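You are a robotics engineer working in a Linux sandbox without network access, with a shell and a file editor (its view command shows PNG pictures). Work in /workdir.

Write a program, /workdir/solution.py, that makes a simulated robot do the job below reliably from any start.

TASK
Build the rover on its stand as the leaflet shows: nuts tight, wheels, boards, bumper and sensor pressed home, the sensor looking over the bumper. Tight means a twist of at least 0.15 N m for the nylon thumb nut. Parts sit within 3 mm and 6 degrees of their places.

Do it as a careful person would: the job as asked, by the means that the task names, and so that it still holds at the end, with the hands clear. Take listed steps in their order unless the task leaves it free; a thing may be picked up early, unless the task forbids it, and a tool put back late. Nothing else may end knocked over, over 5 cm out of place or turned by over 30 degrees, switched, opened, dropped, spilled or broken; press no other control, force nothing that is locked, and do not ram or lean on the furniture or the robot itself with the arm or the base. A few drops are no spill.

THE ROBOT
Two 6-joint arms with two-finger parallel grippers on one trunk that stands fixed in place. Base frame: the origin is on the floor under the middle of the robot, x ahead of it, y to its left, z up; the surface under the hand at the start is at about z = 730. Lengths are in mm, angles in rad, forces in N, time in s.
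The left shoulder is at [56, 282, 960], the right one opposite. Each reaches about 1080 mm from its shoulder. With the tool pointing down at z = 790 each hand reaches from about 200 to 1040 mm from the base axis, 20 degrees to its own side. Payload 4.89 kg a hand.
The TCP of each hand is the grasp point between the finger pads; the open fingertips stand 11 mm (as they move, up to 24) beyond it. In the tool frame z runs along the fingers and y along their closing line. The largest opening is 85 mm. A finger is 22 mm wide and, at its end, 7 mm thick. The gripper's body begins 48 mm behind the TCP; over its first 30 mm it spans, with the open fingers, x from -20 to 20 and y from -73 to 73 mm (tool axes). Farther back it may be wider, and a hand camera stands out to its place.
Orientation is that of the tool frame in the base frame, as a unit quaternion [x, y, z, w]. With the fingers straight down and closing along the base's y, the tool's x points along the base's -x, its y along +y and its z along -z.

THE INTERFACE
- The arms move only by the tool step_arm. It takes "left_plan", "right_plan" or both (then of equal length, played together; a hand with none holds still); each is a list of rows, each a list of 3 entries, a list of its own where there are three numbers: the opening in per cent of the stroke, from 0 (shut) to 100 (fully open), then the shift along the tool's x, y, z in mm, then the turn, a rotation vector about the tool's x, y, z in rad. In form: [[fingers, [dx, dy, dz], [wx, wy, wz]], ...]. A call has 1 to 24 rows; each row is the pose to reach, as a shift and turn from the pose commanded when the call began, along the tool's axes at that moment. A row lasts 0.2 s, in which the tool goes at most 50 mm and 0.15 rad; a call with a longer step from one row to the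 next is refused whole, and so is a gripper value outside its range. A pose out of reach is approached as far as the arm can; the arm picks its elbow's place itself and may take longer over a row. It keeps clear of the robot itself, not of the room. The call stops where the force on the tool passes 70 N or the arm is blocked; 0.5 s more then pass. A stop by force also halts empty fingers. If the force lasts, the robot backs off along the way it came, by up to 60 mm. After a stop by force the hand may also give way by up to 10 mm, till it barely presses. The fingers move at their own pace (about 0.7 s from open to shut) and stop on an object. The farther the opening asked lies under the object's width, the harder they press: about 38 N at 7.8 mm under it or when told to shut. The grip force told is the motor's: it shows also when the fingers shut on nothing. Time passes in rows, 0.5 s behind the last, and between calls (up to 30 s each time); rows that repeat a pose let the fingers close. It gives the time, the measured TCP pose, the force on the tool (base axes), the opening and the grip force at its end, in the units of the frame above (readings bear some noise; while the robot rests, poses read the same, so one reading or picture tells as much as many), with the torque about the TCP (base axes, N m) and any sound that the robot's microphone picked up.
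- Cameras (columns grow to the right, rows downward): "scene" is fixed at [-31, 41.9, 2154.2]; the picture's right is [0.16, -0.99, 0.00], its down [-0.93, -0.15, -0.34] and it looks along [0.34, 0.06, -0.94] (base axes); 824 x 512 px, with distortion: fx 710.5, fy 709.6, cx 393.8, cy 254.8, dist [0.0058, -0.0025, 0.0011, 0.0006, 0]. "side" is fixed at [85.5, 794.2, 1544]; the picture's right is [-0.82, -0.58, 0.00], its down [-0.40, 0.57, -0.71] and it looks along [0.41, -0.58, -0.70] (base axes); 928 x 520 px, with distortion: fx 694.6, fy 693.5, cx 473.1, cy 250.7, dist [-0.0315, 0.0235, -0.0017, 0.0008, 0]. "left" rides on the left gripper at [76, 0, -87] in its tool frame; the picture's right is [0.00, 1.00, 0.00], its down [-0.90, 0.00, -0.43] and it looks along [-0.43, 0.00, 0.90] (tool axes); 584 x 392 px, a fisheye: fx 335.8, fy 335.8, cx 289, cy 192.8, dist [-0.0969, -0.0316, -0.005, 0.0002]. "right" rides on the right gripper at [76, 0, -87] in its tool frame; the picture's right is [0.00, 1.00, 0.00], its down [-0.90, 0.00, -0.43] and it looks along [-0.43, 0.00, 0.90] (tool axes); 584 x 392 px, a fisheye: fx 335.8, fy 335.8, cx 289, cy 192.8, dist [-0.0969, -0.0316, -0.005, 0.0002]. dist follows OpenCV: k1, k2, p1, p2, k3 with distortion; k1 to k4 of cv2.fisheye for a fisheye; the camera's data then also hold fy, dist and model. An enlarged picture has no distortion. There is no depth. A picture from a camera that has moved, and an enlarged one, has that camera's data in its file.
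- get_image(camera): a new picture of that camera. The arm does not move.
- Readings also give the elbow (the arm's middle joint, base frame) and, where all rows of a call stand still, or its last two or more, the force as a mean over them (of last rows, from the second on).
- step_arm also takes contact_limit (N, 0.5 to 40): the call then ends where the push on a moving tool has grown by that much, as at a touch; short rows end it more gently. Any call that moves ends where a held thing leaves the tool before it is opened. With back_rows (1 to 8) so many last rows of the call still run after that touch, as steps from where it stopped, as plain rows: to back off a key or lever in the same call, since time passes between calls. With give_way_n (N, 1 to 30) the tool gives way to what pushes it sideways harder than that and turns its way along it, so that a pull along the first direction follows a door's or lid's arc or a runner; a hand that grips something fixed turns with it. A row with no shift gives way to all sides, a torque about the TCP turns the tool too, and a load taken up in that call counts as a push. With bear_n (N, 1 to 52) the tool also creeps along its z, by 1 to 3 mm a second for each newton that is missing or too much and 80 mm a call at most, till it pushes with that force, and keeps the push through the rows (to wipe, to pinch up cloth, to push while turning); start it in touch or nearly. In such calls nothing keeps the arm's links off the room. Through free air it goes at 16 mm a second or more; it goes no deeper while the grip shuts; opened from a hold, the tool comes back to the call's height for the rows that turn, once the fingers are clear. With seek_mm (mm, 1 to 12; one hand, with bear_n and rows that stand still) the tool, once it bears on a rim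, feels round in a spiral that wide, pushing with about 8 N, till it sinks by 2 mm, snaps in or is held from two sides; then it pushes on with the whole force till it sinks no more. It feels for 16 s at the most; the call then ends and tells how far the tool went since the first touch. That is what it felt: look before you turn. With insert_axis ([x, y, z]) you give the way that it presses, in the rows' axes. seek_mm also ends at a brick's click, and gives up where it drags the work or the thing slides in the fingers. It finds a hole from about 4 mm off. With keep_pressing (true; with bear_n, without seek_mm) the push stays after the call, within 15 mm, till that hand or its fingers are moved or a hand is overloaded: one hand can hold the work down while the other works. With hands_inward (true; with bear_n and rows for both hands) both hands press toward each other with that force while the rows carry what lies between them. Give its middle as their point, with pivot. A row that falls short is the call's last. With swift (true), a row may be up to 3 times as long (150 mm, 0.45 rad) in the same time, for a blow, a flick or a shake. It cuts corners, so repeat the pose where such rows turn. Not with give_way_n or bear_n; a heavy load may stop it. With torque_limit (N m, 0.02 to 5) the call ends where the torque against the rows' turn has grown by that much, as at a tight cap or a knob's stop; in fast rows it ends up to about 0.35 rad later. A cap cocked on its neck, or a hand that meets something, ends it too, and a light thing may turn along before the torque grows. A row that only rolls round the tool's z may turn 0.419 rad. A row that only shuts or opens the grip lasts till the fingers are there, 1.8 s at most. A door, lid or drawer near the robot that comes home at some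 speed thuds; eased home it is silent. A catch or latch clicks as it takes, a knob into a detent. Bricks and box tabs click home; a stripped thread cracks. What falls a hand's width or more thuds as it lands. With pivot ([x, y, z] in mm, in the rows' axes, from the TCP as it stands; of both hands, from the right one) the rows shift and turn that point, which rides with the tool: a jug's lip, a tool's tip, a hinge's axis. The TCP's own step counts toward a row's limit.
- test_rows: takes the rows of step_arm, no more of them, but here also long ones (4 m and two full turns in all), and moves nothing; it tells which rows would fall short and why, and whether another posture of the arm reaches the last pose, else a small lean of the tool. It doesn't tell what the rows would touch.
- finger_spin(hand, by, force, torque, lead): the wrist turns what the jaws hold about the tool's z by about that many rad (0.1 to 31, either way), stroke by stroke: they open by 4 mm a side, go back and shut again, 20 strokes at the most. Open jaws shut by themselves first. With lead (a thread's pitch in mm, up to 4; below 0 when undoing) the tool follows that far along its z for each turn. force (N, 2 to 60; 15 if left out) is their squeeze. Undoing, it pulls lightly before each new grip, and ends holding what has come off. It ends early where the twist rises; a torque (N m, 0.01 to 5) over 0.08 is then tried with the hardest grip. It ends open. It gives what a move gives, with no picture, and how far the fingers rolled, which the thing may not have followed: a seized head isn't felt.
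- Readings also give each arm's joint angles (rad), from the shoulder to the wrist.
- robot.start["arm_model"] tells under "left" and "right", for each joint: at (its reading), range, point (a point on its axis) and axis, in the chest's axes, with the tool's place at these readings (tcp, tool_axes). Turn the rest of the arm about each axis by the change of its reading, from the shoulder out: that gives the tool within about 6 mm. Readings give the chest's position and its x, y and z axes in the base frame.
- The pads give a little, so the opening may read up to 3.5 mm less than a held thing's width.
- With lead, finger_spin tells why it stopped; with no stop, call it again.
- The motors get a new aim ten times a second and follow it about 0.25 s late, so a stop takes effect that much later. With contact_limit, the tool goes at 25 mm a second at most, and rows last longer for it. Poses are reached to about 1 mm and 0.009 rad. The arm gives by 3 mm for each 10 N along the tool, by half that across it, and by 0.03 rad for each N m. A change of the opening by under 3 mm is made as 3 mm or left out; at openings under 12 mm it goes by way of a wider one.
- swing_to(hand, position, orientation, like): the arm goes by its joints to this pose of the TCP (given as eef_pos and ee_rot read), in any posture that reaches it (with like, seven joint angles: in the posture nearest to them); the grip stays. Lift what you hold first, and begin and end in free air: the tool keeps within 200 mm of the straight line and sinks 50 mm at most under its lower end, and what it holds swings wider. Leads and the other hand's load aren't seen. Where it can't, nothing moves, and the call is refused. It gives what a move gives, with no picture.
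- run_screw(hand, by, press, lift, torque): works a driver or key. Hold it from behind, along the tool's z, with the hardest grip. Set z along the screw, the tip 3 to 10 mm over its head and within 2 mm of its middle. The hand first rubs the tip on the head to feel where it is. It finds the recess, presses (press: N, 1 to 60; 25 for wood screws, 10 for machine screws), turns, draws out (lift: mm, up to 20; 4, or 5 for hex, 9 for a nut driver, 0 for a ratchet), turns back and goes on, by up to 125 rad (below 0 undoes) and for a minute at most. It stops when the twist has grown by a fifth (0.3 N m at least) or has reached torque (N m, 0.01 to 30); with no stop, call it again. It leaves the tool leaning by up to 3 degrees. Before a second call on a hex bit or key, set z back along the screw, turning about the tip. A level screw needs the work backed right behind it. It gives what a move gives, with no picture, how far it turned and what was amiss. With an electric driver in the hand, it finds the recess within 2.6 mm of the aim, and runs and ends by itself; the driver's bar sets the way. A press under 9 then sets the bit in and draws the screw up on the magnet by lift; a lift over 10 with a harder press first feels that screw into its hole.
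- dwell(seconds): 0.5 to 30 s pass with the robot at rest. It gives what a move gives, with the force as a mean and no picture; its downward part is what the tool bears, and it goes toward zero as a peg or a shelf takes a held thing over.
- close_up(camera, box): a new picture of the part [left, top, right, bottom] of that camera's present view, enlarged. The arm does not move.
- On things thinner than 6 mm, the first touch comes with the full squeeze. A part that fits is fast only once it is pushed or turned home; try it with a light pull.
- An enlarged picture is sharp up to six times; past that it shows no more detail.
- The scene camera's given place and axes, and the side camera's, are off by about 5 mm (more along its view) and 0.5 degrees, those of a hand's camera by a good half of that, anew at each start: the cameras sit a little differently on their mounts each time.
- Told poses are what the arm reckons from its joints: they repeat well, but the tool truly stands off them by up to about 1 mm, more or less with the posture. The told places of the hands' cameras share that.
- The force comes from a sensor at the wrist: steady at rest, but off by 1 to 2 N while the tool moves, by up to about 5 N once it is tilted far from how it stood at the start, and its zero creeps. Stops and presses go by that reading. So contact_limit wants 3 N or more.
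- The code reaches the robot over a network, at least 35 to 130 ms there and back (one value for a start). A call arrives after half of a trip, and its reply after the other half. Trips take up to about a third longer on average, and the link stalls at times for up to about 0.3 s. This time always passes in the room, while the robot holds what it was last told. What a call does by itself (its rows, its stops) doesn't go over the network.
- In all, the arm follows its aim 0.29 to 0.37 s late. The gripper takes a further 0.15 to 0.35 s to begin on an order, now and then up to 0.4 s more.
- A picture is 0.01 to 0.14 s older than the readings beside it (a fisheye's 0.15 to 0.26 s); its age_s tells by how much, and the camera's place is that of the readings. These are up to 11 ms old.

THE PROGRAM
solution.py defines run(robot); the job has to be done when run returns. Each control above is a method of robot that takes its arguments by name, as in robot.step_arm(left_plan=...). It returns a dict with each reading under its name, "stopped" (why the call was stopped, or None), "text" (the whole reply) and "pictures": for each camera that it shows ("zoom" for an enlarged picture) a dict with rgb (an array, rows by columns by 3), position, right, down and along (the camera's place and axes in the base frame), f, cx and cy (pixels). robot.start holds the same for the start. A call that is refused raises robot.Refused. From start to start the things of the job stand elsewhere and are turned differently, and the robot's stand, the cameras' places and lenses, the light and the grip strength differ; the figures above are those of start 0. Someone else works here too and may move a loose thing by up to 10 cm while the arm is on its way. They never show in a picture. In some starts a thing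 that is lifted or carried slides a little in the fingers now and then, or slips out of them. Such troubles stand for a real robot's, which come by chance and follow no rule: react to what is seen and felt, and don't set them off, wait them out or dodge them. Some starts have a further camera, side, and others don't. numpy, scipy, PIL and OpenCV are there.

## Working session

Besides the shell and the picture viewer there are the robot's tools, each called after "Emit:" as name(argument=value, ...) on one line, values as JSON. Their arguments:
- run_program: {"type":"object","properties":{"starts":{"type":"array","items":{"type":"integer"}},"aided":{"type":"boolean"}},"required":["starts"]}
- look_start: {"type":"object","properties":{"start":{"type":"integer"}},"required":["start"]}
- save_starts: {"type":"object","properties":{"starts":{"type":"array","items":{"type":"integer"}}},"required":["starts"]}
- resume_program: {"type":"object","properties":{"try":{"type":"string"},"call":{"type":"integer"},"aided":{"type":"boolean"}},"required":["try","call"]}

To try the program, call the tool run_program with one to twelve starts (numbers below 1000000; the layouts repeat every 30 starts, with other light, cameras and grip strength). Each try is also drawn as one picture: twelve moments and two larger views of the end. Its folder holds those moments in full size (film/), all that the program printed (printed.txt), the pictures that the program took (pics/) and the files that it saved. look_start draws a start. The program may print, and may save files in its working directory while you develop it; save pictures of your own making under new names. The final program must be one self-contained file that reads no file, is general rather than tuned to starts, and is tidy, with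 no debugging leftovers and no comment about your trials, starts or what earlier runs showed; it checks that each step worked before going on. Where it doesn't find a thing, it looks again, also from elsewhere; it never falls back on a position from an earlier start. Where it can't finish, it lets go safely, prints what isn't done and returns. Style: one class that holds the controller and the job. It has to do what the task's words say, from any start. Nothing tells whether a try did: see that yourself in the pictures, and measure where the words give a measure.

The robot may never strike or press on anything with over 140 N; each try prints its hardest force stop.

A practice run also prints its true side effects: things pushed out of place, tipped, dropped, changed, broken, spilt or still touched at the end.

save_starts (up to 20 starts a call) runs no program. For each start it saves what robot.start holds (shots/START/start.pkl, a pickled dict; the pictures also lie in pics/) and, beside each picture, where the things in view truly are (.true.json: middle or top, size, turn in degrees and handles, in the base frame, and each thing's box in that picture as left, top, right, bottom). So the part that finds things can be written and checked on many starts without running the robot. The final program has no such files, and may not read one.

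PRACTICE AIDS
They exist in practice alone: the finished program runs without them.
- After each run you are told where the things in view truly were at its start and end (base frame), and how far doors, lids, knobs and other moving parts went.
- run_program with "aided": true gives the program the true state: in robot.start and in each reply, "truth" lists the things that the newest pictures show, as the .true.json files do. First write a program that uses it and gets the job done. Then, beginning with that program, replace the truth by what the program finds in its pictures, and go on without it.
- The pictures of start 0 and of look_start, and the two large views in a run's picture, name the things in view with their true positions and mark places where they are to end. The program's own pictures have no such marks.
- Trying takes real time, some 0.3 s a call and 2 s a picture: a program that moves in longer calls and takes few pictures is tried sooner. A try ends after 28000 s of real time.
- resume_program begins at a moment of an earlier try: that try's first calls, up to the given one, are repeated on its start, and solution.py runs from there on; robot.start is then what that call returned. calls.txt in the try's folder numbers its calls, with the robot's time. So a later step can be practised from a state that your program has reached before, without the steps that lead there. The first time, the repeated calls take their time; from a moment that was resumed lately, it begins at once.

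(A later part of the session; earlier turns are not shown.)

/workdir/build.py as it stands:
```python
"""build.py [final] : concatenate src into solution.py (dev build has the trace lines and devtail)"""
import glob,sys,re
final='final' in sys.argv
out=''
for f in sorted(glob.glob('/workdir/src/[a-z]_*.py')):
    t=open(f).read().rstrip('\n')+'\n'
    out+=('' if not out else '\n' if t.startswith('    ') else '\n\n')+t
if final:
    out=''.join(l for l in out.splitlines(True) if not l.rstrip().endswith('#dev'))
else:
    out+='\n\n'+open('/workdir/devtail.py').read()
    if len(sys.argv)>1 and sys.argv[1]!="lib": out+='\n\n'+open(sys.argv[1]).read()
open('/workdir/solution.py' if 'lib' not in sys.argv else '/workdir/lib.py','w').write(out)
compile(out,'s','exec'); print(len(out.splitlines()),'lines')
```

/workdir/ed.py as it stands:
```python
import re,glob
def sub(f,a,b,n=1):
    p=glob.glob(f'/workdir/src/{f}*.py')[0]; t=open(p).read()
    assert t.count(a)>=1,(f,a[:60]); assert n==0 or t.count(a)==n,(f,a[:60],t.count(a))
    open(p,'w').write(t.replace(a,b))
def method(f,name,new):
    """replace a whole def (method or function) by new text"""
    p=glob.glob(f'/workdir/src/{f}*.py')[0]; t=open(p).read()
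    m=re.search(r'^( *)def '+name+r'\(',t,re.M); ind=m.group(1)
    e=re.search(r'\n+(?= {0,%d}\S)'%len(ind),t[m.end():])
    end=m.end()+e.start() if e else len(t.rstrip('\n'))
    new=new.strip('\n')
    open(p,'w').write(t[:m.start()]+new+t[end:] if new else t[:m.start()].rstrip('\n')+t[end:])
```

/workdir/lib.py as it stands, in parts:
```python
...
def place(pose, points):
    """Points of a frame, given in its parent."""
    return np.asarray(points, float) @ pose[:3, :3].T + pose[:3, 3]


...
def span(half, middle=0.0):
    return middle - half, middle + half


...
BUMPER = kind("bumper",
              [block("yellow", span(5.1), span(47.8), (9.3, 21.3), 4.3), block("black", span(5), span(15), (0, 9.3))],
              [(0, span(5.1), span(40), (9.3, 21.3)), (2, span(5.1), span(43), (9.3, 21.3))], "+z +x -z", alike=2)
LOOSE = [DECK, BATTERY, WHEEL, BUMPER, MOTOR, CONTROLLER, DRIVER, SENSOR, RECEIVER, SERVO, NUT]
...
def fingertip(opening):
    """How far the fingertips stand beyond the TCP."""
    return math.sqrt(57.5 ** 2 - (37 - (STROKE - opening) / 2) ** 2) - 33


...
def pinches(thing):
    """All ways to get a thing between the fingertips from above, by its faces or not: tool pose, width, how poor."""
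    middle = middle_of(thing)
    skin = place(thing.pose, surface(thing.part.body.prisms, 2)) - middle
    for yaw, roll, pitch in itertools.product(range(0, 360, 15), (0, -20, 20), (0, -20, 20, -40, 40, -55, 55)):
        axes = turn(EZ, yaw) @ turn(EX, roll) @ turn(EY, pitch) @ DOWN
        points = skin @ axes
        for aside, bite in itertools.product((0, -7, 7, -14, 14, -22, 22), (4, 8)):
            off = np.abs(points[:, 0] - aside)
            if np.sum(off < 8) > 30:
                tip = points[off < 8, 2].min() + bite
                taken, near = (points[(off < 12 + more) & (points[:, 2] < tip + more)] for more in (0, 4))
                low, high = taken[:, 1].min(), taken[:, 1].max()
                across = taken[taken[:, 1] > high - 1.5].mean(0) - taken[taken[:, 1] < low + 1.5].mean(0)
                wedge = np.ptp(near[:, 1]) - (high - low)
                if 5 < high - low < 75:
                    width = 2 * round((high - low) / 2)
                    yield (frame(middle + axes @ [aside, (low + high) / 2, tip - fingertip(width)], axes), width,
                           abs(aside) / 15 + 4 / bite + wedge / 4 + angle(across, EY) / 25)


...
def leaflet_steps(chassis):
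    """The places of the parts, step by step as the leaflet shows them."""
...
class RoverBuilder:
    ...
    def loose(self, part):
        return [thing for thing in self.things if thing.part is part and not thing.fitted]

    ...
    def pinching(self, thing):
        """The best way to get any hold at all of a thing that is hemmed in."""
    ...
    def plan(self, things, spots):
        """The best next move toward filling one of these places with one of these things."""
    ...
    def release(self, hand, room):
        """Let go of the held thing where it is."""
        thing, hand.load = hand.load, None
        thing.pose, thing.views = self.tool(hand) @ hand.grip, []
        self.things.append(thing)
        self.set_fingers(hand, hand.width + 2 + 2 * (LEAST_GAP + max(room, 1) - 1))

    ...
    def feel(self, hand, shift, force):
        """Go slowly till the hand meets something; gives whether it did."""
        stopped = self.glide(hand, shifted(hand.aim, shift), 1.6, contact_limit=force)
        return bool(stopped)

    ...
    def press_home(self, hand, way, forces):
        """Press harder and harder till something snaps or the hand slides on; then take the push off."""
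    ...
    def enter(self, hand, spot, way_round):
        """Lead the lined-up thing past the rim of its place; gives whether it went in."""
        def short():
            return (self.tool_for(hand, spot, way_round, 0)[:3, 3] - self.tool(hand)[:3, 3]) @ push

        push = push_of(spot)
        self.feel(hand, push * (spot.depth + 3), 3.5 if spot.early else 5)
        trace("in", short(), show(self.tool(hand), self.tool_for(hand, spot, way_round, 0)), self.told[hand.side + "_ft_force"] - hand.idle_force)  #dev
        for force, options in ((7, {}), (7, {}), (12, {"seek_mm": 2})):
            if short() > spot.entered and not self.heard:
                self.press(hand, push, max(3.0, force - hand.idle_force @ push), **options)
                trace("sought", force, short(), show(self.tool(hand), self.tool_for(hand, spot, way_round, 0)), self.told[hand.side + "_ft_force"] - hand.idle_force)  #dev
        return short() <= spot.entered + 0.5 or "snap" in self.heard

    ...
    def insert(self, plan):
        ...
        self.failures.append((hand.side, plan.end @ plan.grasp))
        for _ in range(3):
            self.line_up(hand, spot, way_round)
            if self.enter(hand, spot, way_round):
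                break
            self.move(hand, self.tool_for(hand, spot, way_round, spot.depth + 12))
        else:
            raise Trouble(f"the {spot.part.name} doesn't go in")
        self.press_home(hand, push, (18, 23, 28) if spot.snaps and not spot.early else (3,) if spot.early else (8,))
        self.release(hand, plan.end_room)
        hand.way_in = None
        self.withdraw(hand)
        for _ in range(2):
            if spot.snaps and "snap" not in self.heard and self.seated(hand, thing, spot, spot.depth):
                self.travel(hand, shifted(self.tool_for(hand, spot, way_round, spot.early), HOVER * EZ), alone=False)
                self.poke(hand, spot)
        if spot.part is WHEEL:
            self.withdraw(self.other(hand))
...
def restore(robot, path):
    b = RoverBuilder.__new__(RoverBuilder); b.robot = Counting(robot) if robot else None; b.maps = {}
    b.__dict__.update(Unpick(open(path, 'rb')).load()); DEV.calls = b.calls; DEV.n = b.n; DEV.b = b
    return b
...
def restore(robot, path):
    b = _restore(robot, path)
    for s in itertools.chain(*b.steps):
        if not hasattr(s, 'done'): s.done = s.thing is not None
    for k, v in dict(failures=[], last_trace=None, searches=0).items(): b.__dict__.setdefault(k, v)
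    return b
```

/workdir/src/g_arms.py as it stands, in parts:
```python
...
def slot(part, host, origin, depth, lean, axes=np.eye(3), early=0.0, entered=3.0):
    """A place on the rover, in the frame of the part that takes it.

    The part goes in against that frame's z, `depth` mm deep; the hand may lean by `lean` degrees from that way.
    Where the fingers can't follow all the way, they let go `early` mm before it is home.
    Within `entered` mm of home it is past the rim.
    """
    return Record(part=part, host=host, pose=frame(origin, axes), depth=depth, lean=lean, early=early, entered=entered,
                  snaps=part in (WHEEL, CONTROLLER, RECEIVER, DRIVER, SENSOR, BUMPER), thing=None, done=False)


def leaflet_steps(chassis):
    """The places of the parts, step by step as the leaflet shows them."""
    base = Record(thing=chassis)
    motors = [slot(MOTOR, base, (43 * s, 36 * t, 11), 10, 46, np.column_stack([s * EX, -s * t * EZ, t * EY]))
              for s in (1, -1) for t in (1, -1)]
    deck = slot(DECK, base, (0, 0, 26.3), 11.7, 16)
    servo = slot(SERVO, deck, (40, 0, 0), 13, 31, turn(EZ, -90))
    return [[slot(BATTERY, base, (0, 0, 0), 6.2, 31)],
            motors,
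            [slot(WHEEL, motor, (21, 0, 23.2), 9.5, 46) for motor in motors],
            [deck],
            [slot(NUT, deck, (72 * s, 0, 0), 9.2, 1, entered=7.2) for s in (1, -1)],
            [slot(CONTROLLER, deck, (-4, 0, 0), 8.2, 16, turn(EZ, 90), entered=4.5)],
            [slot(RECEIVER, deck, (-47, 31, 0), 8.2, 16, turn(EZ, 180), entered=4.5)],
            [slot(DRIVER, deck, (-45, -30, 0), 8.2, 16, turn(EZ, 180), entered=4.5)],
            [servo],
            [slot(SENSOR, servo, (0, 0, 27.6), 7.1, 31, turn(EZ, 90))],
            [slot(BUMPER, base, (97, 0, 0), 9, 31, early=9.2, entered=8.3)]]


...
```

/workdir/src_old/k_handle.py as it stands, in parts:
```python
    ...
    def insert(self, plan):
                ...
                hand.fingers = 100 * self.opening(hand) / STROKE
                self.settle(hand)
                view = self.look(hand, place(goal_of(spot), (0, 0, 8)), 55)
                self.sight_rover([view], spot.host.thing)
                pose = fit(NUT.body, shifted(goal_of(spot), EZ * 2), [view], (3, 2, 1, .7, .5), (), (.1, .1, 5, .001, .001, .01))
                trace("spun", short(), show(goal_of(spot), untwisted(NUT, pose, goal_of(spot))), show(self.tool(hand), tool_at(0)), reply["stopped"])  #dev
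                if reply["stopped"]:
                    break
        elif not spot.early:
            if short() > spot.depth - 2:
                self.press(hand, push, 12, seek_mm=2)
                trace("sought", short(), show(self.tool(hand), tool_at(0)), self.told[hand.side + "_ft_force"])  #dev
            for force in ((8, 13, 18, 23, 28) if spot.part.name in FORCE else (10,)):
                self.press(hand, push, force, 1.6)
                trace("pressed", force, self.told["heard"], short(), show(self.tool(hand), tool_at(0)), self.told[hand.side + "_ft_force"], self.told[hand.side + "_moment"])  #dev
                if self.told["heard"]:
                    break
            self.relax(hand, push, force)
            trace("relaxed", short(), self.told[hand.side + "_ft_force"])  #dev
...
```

```bash
cd /workdir; for r in 022_start20 024_start20 018_start16; do echo == $r; grep -A22 "PLAN bumper" runs/$r/trace.txt | cut -c1-170 | head -22; done; echo; grep -A70 "PLAN bumper" runs/025_start31/trace.txt | cut -c1-190 | head -60
```

```text
== 022_start20
[500 1045] PLAN bumper left cost 13.63 w 10.20 rooms 4.00 1 pass [ 600.    0. 1020.] z [ 0.    0.87 -0.5 ] [ 0.38 -0.65 -0.66] tip [  0.   -13.35  11.46]
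[503 1055] hover bumper 0.79 0.89 [ 0.1   0.18 -0.    0.    0.    0.06]
[505 1061] gripped 10.00 10.20 32.30 [-2.8, -2.8, 0.5]
[510 1072] load 0.93 1 2 [-0.14  0.04 -0.15  0.14 -1.95 -0.1 ]
[514 1079] offered 0.95 [-0.65  2.02  0.21 -0.86  0.1  -0.55]
[516 1084] gripped 10.00 10.20 32.60 [2.6, -0.3, 3.0]
[525 1104] load 0.97 0 2 [ 0.1  -0.08  0.07  0.    0.1   0.04]
[525 1104] rover 0.76 [ 0.46 -0.07  0.16  0.01  0.    0.06]
[525 1104] host 0.57 [-0.45 -0.07 -0.02 -0.02  0.14  0.11]
[525 1104] off [  0.27   0.1  -28.11  -0.31   0.2    0.24]
[528 1108] load 0.96 0 2 [ 0.28 -0.07  0.08  0.    0.11  0.07]
[528 1108] rover 0.82 [-0.08  0.08  0.08  0.   -0.   -0.02]
[528 1108] host 0.64 [-0.44 -0.21 -0.05 -0.04  0.42 -0.23]
[528 1108] off [ -0.31  -0.03 -13.45   0.04   0.78  -0.05]
[530 1113] in 1.65 [-0.31 -0.03 -1.65  0.21 -0.35  0.02] [0.1 0.1 0.5]
[531 1115] pressed 3  0.30 [-0.3 -0.3  3.2]
[536 1120] rover 0.90 [-1.68 -0.08  0.05  0.02  0.   -0.29]
[536 1120] host 0.57 [ 0.68 -0.37  0.05 -0.09 -0.41  0.05]
[536 1120] check bumper [0.88 0.99 0.99] [ 0.91  0.03  2.26 -0.37  0.1   0.25]
[542 1132] poke [ 0.29 -0.52 -2.93  0.06  0.46 -0.23]
[543 1134] pressed 28 snap 1.60 [-3.2 -3.9 28.3]
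[546 1138] CHECKPOINT move cpu 32 wall 204
== 024_start20
== 018_start16
[1266 3829] PLAN bumper left cost 3.25 w 10.20 rooms 4.00 2.00 spot [640.24 -20.99 782.63] z [-0.  0. -1.] [ 0.  0. -1.] tip [  0.  -22.   18.8]
[1269 3838] hover bumper 0.80 0.92 [-0.03 -0.02  0.    0.   -0.   -0.03]
[1271 3843] gripped 10.00 10.20 28.60 [0.7, 1.4, 3.2]
[1277 3850] load 0.92 0 2 [ 0.5   0.34 -0.07 -0.01 -0.02  0.38]
[1277 3850] rover 0.92 [ 0.02 -0.33  0.15 -0.01  0.   -0.29]
[1277 3850] host 0.62 [ 0.09  0.54  0.01  0.02 -0.1  -0.21]
[1277 3850] off [  0.31   2.37 -29.37  -0.16   0.07   0.02]
[1280 3854] load 0.93 0 2 [ 0.11  0.18 -0.11 -0.01 -0.03  0.15]
[1280 3854] rover 0.92 [-0.02  0.02 -0.25 -0.01 -0.    0.04]
[1280 3854] host 0.63 [ 0.16 -0.27 -0.    0.06  0.   -0.39]
[1280 3854] off [  0.11   0.49 -14.11  -0.14   0.06  -0.18]
[1282 3858] in 9.31 [ 0.21 -0.11 -9.31  0.02  0.06 -0.18] [ 0.1 -0.1  0.2]
[1283 3860] sought 7 5.91 [-0.39  0.09 -5.91  0.18 -0.26 -0.18] [-1.9  1.   6.2]
[1284 3862] pressed 3  -0.70 [-0.6  0.3  2.9]
[1289 3868] rover 0.92 [-0.25  0.21  0.31 -0.01  0.01  0.03]
[1289 3868] host 0.62 [-0.06 -0.24  0.02 -0.01 -0.17 -0.31]
[1289 3868] check bumper [0.83 0.99 0.98] [-0.08 -0.54  2.96  1.3   2.04  0.67]
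[1295 3878] poke [-0.76 -0.27 -2.57  0.09  0.14  0.02]
[1296 3881] pressed 28 snap 1.50 [-7.4  3.8 27.6]
[1298 3884] STOP None [5.1  0.32]
[1299 3885] CHECKPOINT move
[1307 3900] rover 0.85 [ 0.43 -0.05 -0.11 -0.01  0.01  0.1 ]

[1077 2320] PLAN bumper right cost 3.60 w 10.20 rooms 2.00 2.00 spot [535.19 -54.24 787.15] z [-0.  0. -1.] [-0.01 -0.   -1.  ] tip [  0.  -22.   18.8]
[1081 2329] hover bumper 0.92 0.94 [ 0.11  0.79  0.   -0.   -0.   -0.06]
[1083 2334] gripped 9.90 10.20 38.00 [-0.5, 0.1, 1.1]
[1087 2341] INJECTED bumper [535.43 -53.98 826.59] from rover [104.08  -1.05  48.92]
[1087 2341] TROUBLE injected drop of the bumper 
[1087 2341] CHECKPOINT move cpu 406 wall 3431
[1090 2344] CHECKPOINT move cpu 406 wall 3434
[1094 2354] found bumper 0.82 [504.31 -46.13 746.37] up [1. 0. 0.]
[1094 2354] CHECKPOINT move cpu 407 wall 3442
[1105 2374] reconsider bumper [0.85 0.1  0.78 0.85 0.21 0.13 0.15 0.85 0.8 ] [ 307. -123.  269.  307.  -44.  -71.  -81.  307.  275.] [-0.05 -0.48  0.    0.   -0.    0.01] tilt 90.00
[1105 2374] PLAN bumper left cost 13.78 w 12.00 rooms 4.00 1 pass [ 600.    0. 1020.] z [ 0.09 -0.49 -0.87] [ 0.56 -0.58 -0.59] tip [ 1.05 26.01 15.3 ]
[1110 2391] hover bumper 0.84 0.92 [ 0.1  -0.12 -0.   -0.    0.   -0.01]
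[1112 2396] gripped 12.10 12.00 37.10 [1.8, 0.2, 0.2]
[1118 2410] load 0.95 0 2 [ 1.01  0.13  0.08 -0.01 -0.    0.14]
[1122 2417] offered 0.97 [-1.04 -0.2  -0.4   0.01  0.09 -0.04]
[1124 2422] gripped 0.00 10.20 27.70 [1.7, 1.0, 0.2]
[1127 2427] TROUBLE the fingers didn't close on the bumper 
[1127 2427] CHECKPOINT move cpu 423 wall 3524
[1136 2446] load 0.92 0 2 [-0.38  0.75 -0.14  0.02 -0.   -0.26]
[1141 2456] CHECKPOINT move cpu 424 wall 3550
[1152 2484] reconsider bumper [0.72 0.08 0.66 0.51 0.72 0.47 0.48 0.56 0.32] [ 280. -209.  259.   30.  280.   61.   91.   26.   11.] [ 0.84  0.72 -0.37  0.13 -0.04  0.01] tilt 90.00
[1152 2484] PLAN bumper right cost 13.78 w 12.00 rooms 4.00 1 pass [ 600.    0. 1020.] z [ 0.   -0.5  -0.87] [-0.21  0.63 -0.75] tip [ -1.05 -26.01  15.3 ]
[1155 2499] hover bumper 0.68 0.92 [-0.03  0.15  0.08 -0.03 -1.07 -0.01]
[1157 2504] gripped 12.10 12.00 37.80 [-1.0, -1.1, -0.5]
[1161 2512] load 0.91 0 2 [ 0.17 -0.84 -0.18 -0.02  0.04  0.08]
[1166 2522] offered 0.94 [-0.06 -0.21  1.54  0.04 -0.04 -0.14]
[1168 2527] gripped 0.00 10.20 27.60 [2.4, 3.6, -1.6]
[1171 2532] TROUBLE the fingers didn't close on the bumper 
[1171 2532] CHECKPOINT move cpu 445 wall 3655
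[1178 2546] load 0.97 0 2 [ 0.18  0.47 -0.07  0.02 -0.01 -0.19]
[1183 2555] CHECKPOINT move cpu 445 wall 3684
[1192 2573] reconsider bumper [0.07 0.05 0.07 0.11 0.23 0.23 0.3  0.25 0.13] [-183. -264. -180. -143.  -76.  -45.   -2.  -32. -125.] [   1.6    17.95  -16.13   30.69  -67.59 -132.15] tilt 29
[1192 2573] TROUBLE what looked like the bumper is something else 
[1192 2573] CHECKPOINT move cpu 455 wall 3714
[1195 2579] CHECKPOINT move cpu 455 wall 3720
[1198 2582] found bumper 0.75 [ 642.88 -267.53  756.12] up [-0.99  0.1   0.06]
[1198 2582] CHECKPOINT move cpu 456 wall 3726
[1207 2600] reconsider bumper [0.72 0.14 0.72 0.1  0.68 0.22 0.3  0.13 0.14] [ 276. -107.  277. -141.  249.  -51.    0. -115. -107.] [  1.88  -0.17 -10.42   0.01 173.95   6.61] tilt 89.00
[1207 2600] PLAN bumper right cost 13.78 w 12.00 rooms 4.00 1 pass [ 600.    0. 1020.] z [-0.5   0.01 -0.87] [-0.21  0.63 -0.75] tip [ -1.05 -26.01  15.3 ]
[1210 2611] hover bumper 0.74 0.94 [ 0.02  0.01 -1.14 -0.28  0.    0.  ]
[1212 2616] gripped 12.10 12.00 38.10 [-0.8, 0.6, -2.8]
[1216 2623] load 0.90 1 2 [ 0.58 -0.72 -1.32 -0.    0.52 -0.02]
[1221 2633] offered 0.97 [ 0.17 -0.09  0.7  -0.2  -0.33 -0.34]
[1223 2638] gripped 0.00 10.20 30.50 [2.6, 3.5, -1.7]
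[1226 2643] TROUBLE the fingers didn't close on the bumper 
[1226 2643] CHECKPOINT move cpu 472 wall 3821
[1233 2657] load 0.97 0 2 [-0.32  0.32 -0.02  0.02 -0.01 -0.18]
[1238 2666] CHECKPOINT move cpu 472 wall 3845
[1247 2684] reconsider bumper [0.07 0.05 0.08 0.11 0.61 0.23 0.24 0.25 0.13] [-171. -249. -168. -137.  203.  -71.  -39.  -33. -134.] [   6.63   -0.26  -15.08    2.6  -144.9    -5.82] tilt 90
[1247 2684] PLAN bumper right cost 13.78 w 12.00 rooms 4.00 1 pass [ 600.    0. 1020.] z [-0.5  -0.01 -0.87] [-0.21  0.63 -0.75] tip [ -1.05 -26.01  15.3 ]
[1250 2696] hover bumper 0.73 0.91 [-0.01  0.03 -1.27  0.47 -0.08 -0.86]
[1252 2701] gripped 12.10 12.00 37.70 [-0.8, 1.0, -2.7]
[1256 2706] load 0.90 0 2 [ 0.26 -0.56 -0.2  -0.02  0.04  0.07]
[1261 2716] offered 0.98 [ 0.05 -0.41  1.35  0.07 -0.09 -0.18]
[1263 2721] gripped 9.90 10.20 37.80 [2.5, 1.3, -2.0]
[1272 2737] load 0.90 0 2 [ 0.4   1.01 -0.04 -0.   -0.03 -0.11]
[1272 2737] rover 0.83 [ 0.13 -0.63  0.18 -0.02  0.01 -0.  ]
[1272 2737] host 0.47 [-0.34  0.1   0.   -0.08 -0.01  0.15]
[1272 2737] off [  0.88  -0.32 -27.45  -0.07  -0.02   0.24]
[1275 2740] load 0.90 0 2 [ 0.17  0.09 -0.   -0.01 -0.01 -0.05]
```

```bash
cd /workdir; cp -r src src_028; cat > e40.py <<'EOF'
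from ed import *
sub('b', '''[(0, span(5.1), span(40), (9.3, 21.3)), (2, span(5.1), span(43), (9.3, 21.3))], "+z +x -z", alike=2)''',
'''[(0, span(5.1), span(40), (9.3, 21.3)), (2, span(5.1), span(43), (9.3, 21.3))], "+z +x -z", alike=2,
              spares=[(1, span(5), span(15), (0, 9.3))])''')
sub('g', '''[slot(BUMPER, base, (97, 0, 0), 9, 31, early=9.2, entered=8.3)]]''', '''[slot(BUMPER, base, (97, 0, 0), 12.2, 31, early=12.2, entered=12.2)]]''')
sub('g', '''they let go `early` mm before it is home.''', '''they let go `early` mm before it is home, and it drops in.''')
sub('k', '''self.feel(hand, push * (spot.depth + 3), 3.5 if spot.early else 5)''', '''self.feel(hand, push * (4 if spot.early else spot.depth + 3), 3.5 if spot.early else 5)''')
sub('k', '''        self.press_home(hand, push, (18, 23, 28) if spot.snaps and not spot.early else (3,) if spot.early else (8,))
        self.release(hand, plan.end_room)''', '''        if not spot.early:
            self.press_home(hand, push, (18, 23, 28) if spot.snaps else (8,))
        self.release(hand, 1 if spot.early else plan.end_room)''')
sub('f', '''                across = taken[taken[:, 1] > high - 1.5].mean(0) - taken[taken[:, 1] < low + 1.5].mean(0)
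                wedge = np.ptp(near[:, 1]) - (high - low)
''', '''                touched = taken[taken[:, 1] > high - 1.5], taken[taken[:, 1] < low + 1.5]
                across, wedge = touched[0].mean(0) - touched[1].mean(0), np.ptp(near[:, 1]) - (high - low)
                purchase = min(np.minimum(tip - p[:, 2], 12 - np.abs(p[:, 0] - aside)).max() for p in touched)
''')
sub('f', '''abs(aside) / 15 + 4 / bite + wedge / 4''', '''abs(aside) / 15 + 8 / purchase + wedge / 4''')
EOF
python3 e40.py; python3 build.py lib; cat t21.py | head -40; cat t22.py | head -40
```

```text
2495 lines
exec(open('/workdir/lib.py').read())
rng=np.random.default_rng(1)
def intrusion(b,pts): return -min(plane_gaps(t.part.body, place(inverse(t.pose), pts)).min() for t in b.things if t.fitted)
cases=[]
for ck,parts in (('0102',[MOTOR]),('0207',[MOTOR]),('0228',[WHEEL]),('0315',[WHEEL]),('0404',[NUT]),('0664',[CONTROLLER,RECEIVER,DRIVER]),('0886',[SERVO,SENSOR,BUMPER])):
    for part in parts:
        b=restore(None,f'/workdir/runs/025_start30/ck/{ck}.pkl')
        b.things=[t for t in b.things if t.fitted]
        skin=surface(part.body.prisms,4); res=[]
        while len(res)<30:
            R=turn(EZ,rng.uniform(0,360))@part.rests[rng.integers(len(part.rests))]
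            p=frame(axes=R); m=place(b.chassis.pose,(rng.uniform(-115,160),rng.uniform(-130,130),0))
            p=shifted(p,np.r_[m[:2]-place(p,part.body.middle)[:2],b.ground(m)-lowest(part,p)])
            d=-intrusion(b,place(p,skin))
            if not 0<d<12: continue
            t=thing_at(part,p); b.things.append(t)
            ok=any(np.isfinite(b.holding(s,t,t.pose@part.turns).costs).any() for s in SIDES)
            under=np.mean(headroom(b.relief(but=t)[0],place(p,skin)[:,None])<-2)
            b.forget(t); res.append((ok,under))
            if not ok: cases.append((ck,part.name,p,under))
        res=np.array(res); print(ck,part.name,'holdable',res[:,0].mean().round(2),'under',(res[:,1]>0.01).mean().round(2),'under of the rest',np.sort(res[res[:,0]==0,1]),flush=True)
pickle.dump(cases,open('cases.pkl','wb'))
exec(open('/workdir/lib.py').read())
def approaches():
    return [turn(EZ, yaw) @ turn(EX, roll) @ turn(EY, pitch) @ DOWN
            for yaw in range(0, 360, 15) for roll in (0, -20, 20) for pitch in (0, -20, 20, -40, 40, -55, 55)]
def pinches(thing):
    skin, middle = place(thing.pose, surface(thing.part.body.prisms, 2)), middle_of(thing)
    for axes in approaches():
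        x, y, z = ((skin - middle) @ axes).T
        for aside in (0, -7, 7, -14, 14, -22, 22):
            between = np.abs(x - aside) < 8
            for bite in (4, 8) if between.sum()>30 else ():
                tip = z[between].min() + bite
                taken = y[(np.abs(x - aside) < 12.5) & (z < tip + 1)]
                width = 3 * np.ceil(np.ptp(taken) / 3)
                if width < 75:
                    yield frame(middle + axes @ [aside, (taken.max() + taken.min()) / 2, tip - fingertip(width)], axes), width, abs(aside) / 15 + 4 / bite
def pushes(b,thing):
    skin, middle = place(thing.pose, surface(thing.part.body.prisms, 3)), middle_of(thing)
    bare=b.relief(but=thing); around=b.relief()
    def buried(heights,shift): return np.mean(headroom(heights,(skin+shift)[:,None])<-2)
    out=[]
    for a in range(0,360,15):
        way=turn(EZ,a)[:,0]
        path=[buried(bare[0],s*way) for s in range(0,70,5)]
        n=len(path) if max(path)<path[0]+0.03 else int(np.argmax(np.array(path)>=path[0]+0.03))
        if n<4: continue
        length=5*(n-1)
        across=np.cross(EZ,way); u,v,z=(skin-middle)@way,(skin-middle)@across,skin[:,2]
        tools=[]
        for aside in (0,-8,8):
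            band=np.abs(v-aside)<12
            if band.sum()<20: continue
            for h in (z[band].min()+3,z[band].max()-4):
                for back in (10,15):
                    for axes in [turn(EZ,a+yaw)@turn(EX,r)@turn(EY,p)@DOWN for yaw in (0,90,180,270) for r in (0,-25,25,-45,45) for p in (0,-25,25,-45,45)]:
                        tip=np.r_[(middle+way*(u[band].min()-back)+across*aside)[:2],h+11*abs(axes[2,0])+7*abs(axes[2,1])]
                        if tip[2]-11*abs(axes[2,0])-7*abs(axes[2,1])<z[band].max()-2: tools.append(frame(tip-axes[:,2]*fingertip(0),axes))
        tools=np.array(tools)
        for side in SIDES:
            c=strain(side,around,tools,np.zeros(len(tools)))[0]
```

```bash
cd /workdir; cat > t27.py <<'EOF'
exec(open('/workdir/lib.py').read())
for ck in ('1574','1637','1731','1778'):
    b=restore(None,f'/workdir/runs/028_start20/ck/{ck}.pkl')
    steps=leaflet_steps(b.chassis); spots=steps[-1]
    t=b.loose(BUMPER)[0]; t0=time.time()
    p=b.plan([t],spots)
    if not np.isfinite(p.cost): print('none'); p=b.pinching(t)
    print(ck,p.cost,p.hand.side,p.width,place(p.grasp,(0,0,fingertip(p.width))),(p.start@p.grasp)[:3,2],getattr(p,'spot',0) is not None,getattr(p,'end_room',0),time.time()-t0)
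EOF
python3 t27.py; python3 build.py
```

```text
1574 2.1096711973241775 right 10.2 [  0.  -22.   15.8] [ 0.  0. -1.] True 2.0 2.2897136211395264
1637 2.1096764673401 right 10.2 [  0.  -22.   15.8] [-0. -0. -1.] True 2.0 1.2479519844055176
1731 2.1215636413149106 left 10.2 [  0.  -22.   15.8] [ 0.  0. -1.] True 2.0 1.8537800312042236
1778 12.219386173285386 right 30.0 [-0.24  0.    5.06] [ 0.86  0.06 -0.51] True 0 9.378690719604492
2495 lines
```

Emit:
run_program(starts=[32,33,34,35])

```text
start 32: the program ran to its end; ended at 1977 s after 951 calls; force stops 0; side effects: none; picture: runs/029_start32/film.png
truly, at the start (base frame, mm): battery pack middle [572.0, -204.0, 751.0], turned 26.0 degrees; gear motor middle [635.0, 366.0, 752.0], turned -121.0 degrees; gear motor middle [509.0, 238.0, 757.0], turned 110.0 degrees; gear motor middle [447.0, 293.0, 757.0], turned -95.0 degrees; gear motor middle [595.0, 275.0, 757.0], turned 0.0 degrees; top deck middle [658.0, 140.0, 749.0], turned -92.0 degrees; head servo middle [422.0, -54.0, 736.0], turned 116.0 degrees; rover wheel middle [471.0, -310.0, 751.0], turned 139.0 degrees; rover wheel middle [521.0, -404.0, 751.0], turned 162.0 degrees; rover wheel middle [660.0, -270.0, 751.0], turned 43.0 degrees; rover wheel middle [616.0, -382.0, 751.0], turned -90.0 degrees; nylon thumb nut middle [572.0, 369.0, 737.0], turned 124.0 degrees; nylon thumb nut middle [476.0, 63.0, 748.0], turned 131.0 degrees; drive controller middle [706.0, -385.0, 748.0], turned -90.0 degrees; motor driver board middle [644.0, -184.0, 752.0], turned -113.0 degrees; remote receiver middle [759.0, -353.0, 750.0], turned 34.0 degrees
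truly, at the end (base frame, mm): battery pack middle [643.0, -67.0, 784.0], turned -91.0 degrees; gear motor middle [685.0, -120.0, 785.0], turned 179.0 degrees; gear motor middle [601.0, -13.0, 785.0], turned -1.0 degrees; gear motor middle [599.0, -118.0, 785.0], turned -1.0 degrees; gear motor middle [687.0, -15.0, 785.0], turned 179.0 degrees; top deck middle [643.0, -67.0, 805.0], turned -91.0 degrees; head servo middle [603.0, -66.0, 817.0], turned -91.0 degrees; rover wheel middle [581.0, 4.0, 785.0], turned -1.0 degrees; rover wheel middle [708.0, 1.0, 785.0], turned -1.0 degrees; rover wheel middle [577.0, -135.0, 785.0], turned 179.0 degrees; rover wheel middle [705.0, -137.0, 785.0], turned 178.0 degrees; nylon thumb nut middle [571.0, -65.0, 807.0], turned -82.0 degrees; nylon thumb nut middle [715.0, -69.0, 807.0], turned 2.0 degrees; drive controller middle [647.0, -68.0, 806.0], turned -91.0 degrees; motor driver board middle [689.0, -39.0, 811.0], turned -92.0 degrees; remote receiver middle [689.0, -100.0, 809.0], turned -92.0 degrees
Trouble: the sensor slipped out of the fingers
Trouble: the servo slipped out of the fingers
The rover is built.

start 33: the program ran to its end; ended at 1776 s after 862 calls; force stops 0; side effects: none; picture: runs/029_start33/film.png
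truly, at the start (base frame, mm): battery pack middle [529.0, -155.0, 751.0], turned -86.0 degrees; gear motor middle [515.0, 399.0, 754.0], turned 46.0 degrees; gear motor middle [582.0, 293.0, 757.0], turned -92.0 degrees; gear motor middle [469.0, 235.0, 757.0], turned 122.0 degrees; gear motor middle [640.0, 399.0, 754.0], turned -132.0 degrees; top deck middle [658.0, 190.0, 749.0], turned -92.0 degrees; head servo middle [701.0, 90.0, 758.0], turned 105.0 degrees; rover wheel middle [511.0, -227.0, 751.0], turned 145.0 degrees; rover wheel middle [524.0, -332.0, 751.0], turned -90.0 degrees; rover wheel middle [616.0, -240.0, 751.0], turned -90.0 degrees; rover wheel middle [616.0, -332.0, 751.0], turned -90.0 degrees; nylon thumb nut middle [578.0, 395.0, 739.0], turned 32.0 degrees; nylon thumb nut middle [448.0, 66.0, 748.0], turned 153.0 degrees; drive controller middle [695.0, -275.0, 748.0], turned -116.0 degrees; motor driver board middle [646.0, -163.0, 752.0], turned -122.0 degrees; remote receiver middle [734.0, -175.0, 750.0], turned 26.0 degrees
truly, at the end (base frame, mm): battery pack middle [640.0, -8.0, 784.0], turned -93.0 degrees; gear motor middle [599.0, 46.0, 785.0], turned -3.0 degrees; gear motor middle [594.0, -59.0, 785.0], turned -3.0 degrees; gear motor middle [680.0, -63.0, 785.0], turned 177.0 degrees; gear motor middle [685.0, 42.0, 785.0], turned 177.0 degrees; top deck middle [639.0, -8.0, 805.0], turned -93.0 degrees; head servo middle [600.0, -6.0, 817.0], turned -93.0 degrees; rover wheel middle [579.0, 64.0, 785.0], turned -3.0 degrees; rover wheel middle [707.0, 57.0, 785.0], turned -3.0 degrees; rover wheel middle [700.0, -81.0, 785.0], turned -3.0 degrees; rover wheel middle [572.0, -75.0, 785.0], turned 177.0 degrees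; nylon thumb nut middle [567.0, -5.0, 807.0], turned 123.0 degrees; nylon thumb nut middle [711.0, -12.0, 807.0], turned -126.0 degrees; drive controller middle [643.0, -8.0, 806.0], turned -93.0 degrees; motor driver board middle [686.0, 19.0, 811.0], turned -93.0 degrees; remote receiver middle [685.0, -42.0, 809.0], turned -93.0 degrees
Trouble: the deck slipped out of the fingers
The rover is built.

start 34: the program ran to its end; ended at 1804 s after 866 calls; force stops 0; side effects: none; picture: runs/029_start34/film.png
truly, at the start (base frame, mm): battery pack middle [523.0, -49.0, 751.0], turned 94.0 degrees; gear motor middle [486.0, 324.0, 756.0], turned 180.0 degrees; gear motor middle [812.0, 386.0, 757.0], turned 53.0 degrees; gear motor middle [536.0, 422.0, 757.0], turned -124.0 degrees; gear motor middle [664.0, 450.0, 754.0], turned -42.0 degrees; top deck middle [708.0, 240.0, 749.0], turned -92.0 degrees; head servo middle [537.0, 157.0, 758.0], turned -5.0 degrees; rover wheel middle [528.0, -146.0, 751.0], turned -10.0 degrees; rover wheel middle [567.0, -243.0, 751.0], turned -150.0 degrees; rover wheel middle [653.0, -149.0, 751.0], turned -37.0 degrees; rover wheel middle [665.0, -282.0, 751.0], turned -90.0 degrees; nylon thumb nut middle [495.0, 260.0, 748.0], turned -5.0 degrees; nylon thumb nut middle [677.0, 126.0, 748.0], turned 1.0 degrees; drive controller middle [742.0, -232.0, 748.0], turned -162.0 degrees; motor driver board middle [844.0, -279.0, 742.0], turned 169.0 degrees; remote receiver middle [736.0, -133.0, 750.0], turned 130.0 degrees
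truly, at the end (base frame, mm): battery pack middle [691.0, 36.0, 784.0], turned -89.0 degrees; gear motor middle [735.0, -16.0, 785.0], turned -180.0 degrees; gear motor middle [649.0, -18.0, 785.0], turned 1.0 degrees; gear motor middle [733.0, 89.0, 785.0], turned -179.0 degrees; gear motor middle [648.0, 88.0, 785.0], turned 1.0 degrees; top deck middle [691.0, 36.0, 805.0], turned -89.0 degrees; head servo middle [651.0, 35.0, 817.0], turned -89.0 degrees; rover wheel middle [626.0, 104.0, 785.0], turned -179.0 degrees; rover wheel middle [628.0, -35.0, 785.0], turned 1.0 degrees; rover wheel middle [756.0, -33.0, 785.0], turned -180.0 degrees; rover wheel middle [754.0, 106.0, 785.0], turned -179.0 degrees; nylon thumb nut middle [619.0, 35.0, 807.0], turned 126.0 degrees; nylon thumb nut middle [763.0, 36.0, 807.0], turned -22.0 degrees; drive controller middle [695.0, 36.0, 806.0], turned -89.0 degrees; motor driver board middle [735.0, 67.0, 811.0], turned -89.0 degrees; remote receiver middle [738.0, 6.0, 809.0], turned -89.0 degrees
Trouble: the wheel isn't where it was
Trouble: the wheel has been moved
The rover is built.

start 35: the program ran to its end; ended at 1734 s after 870 calls; force stops 0; side effects: none; picture: runs/029_start35/film.png
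truly, at the start (base frame, mm): battery pack middle [600.0, -88.0, 751.0], turned 54.0 degrees; gear motor middle [577.0, 467.0, 746.0], turned -171.0 degrees; gear motor middle [806.0, 421.0, 757.0], turned -124.0 degrees; gear motor middle [703.0, 375.0, 757.0], turned -173.0 degrees; gear motor middle [479.0, 400.0, 753.0], turned 109.0 degrees; top deck middle [709.0, 240.0, 749.0], turned -92.0 degrees; head servo middle [645.0, 151.0, 758.0], turned -97.0 degrees; rover wheel middle [574.0, -190.0, 751.0], turned -90.0 degrees; rover wheel middle [544.0, -280.0, 751.0], turned -169.0 degrees; rover wheel middle [692.0, -136.0, 751.0], turned 92.0 degrees; rover wheel middle [666.0, -282.0, 751.0], turned -90.0 degrees; nylon thumb nut middle [475.0, 326.0, 737.0], turned 166.0 degrees; nylon thumb nut middle [518.0, 231.0, 748.0], turned -81.0 degrees; drive controller middle [742.0, -302.0, 748.0], turned -163.0 degrees; motor driver board middle [788.0, -219.0, 752.0], turned -44.0 degrees; remote receiver middle [782.0, -162.0, 750.0], turned 48.0 degrees
truly, at the end (base frame, mm): battery pack middle [692.0, 33.0, 784.0], turned 88.0 degrees; gear motor middle [733.0, -21.0, 785.0], turned 178.0 degrees; gear motor middle [647.0, -19.0, 785.0], turned -1.0 degrees; gear motor middle [736.0, 84.0, 785.0], turned 178.0 degrees; gear motor middle [650.0, 86.0, 785.0], turned -2.0 degrees; top deck middle [692.0, 32.0, 805.0], turned -91.0 degrees; head servo middle [652.0, 33.0, 817.0], turned -92.0 degrees; rover wheel middle [630.0, 104.0, 785.0], turned 178.0 degrees; rover wheel middle [757.0, 100.0, 785.0], turned -2.0 degrees; rover wheel middle [754.0, -38.0, 785.0], turned 178.0 degrees; rover wheel middle [626.0, -35.0, 785.0], turned 179.0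 degrees; nylon thumb nut middle [620.0, 34.0, 807.0], turned 115.0 degrees; nylon thumb nut middle [764.0, 31.0, 807.0], turned 139.0 degrees; drive controller middle [696.0, 32.0, 806.0], turned -92.0 degrees; motor driver board middle [737.0, 61.0, 811.0], turned -91.0 degrees; remote receiver middle [738.0, 0.0, 809.0], turned -92.0 degrees
Trouble: the left arm was stopped (stopped in row 11 (left hand): the force on the tool changed by as much as was asked; the commanded pose now lies on the row's line, as far along as the tool got)
Trouble: the nut has been moved
The rover is built.
```

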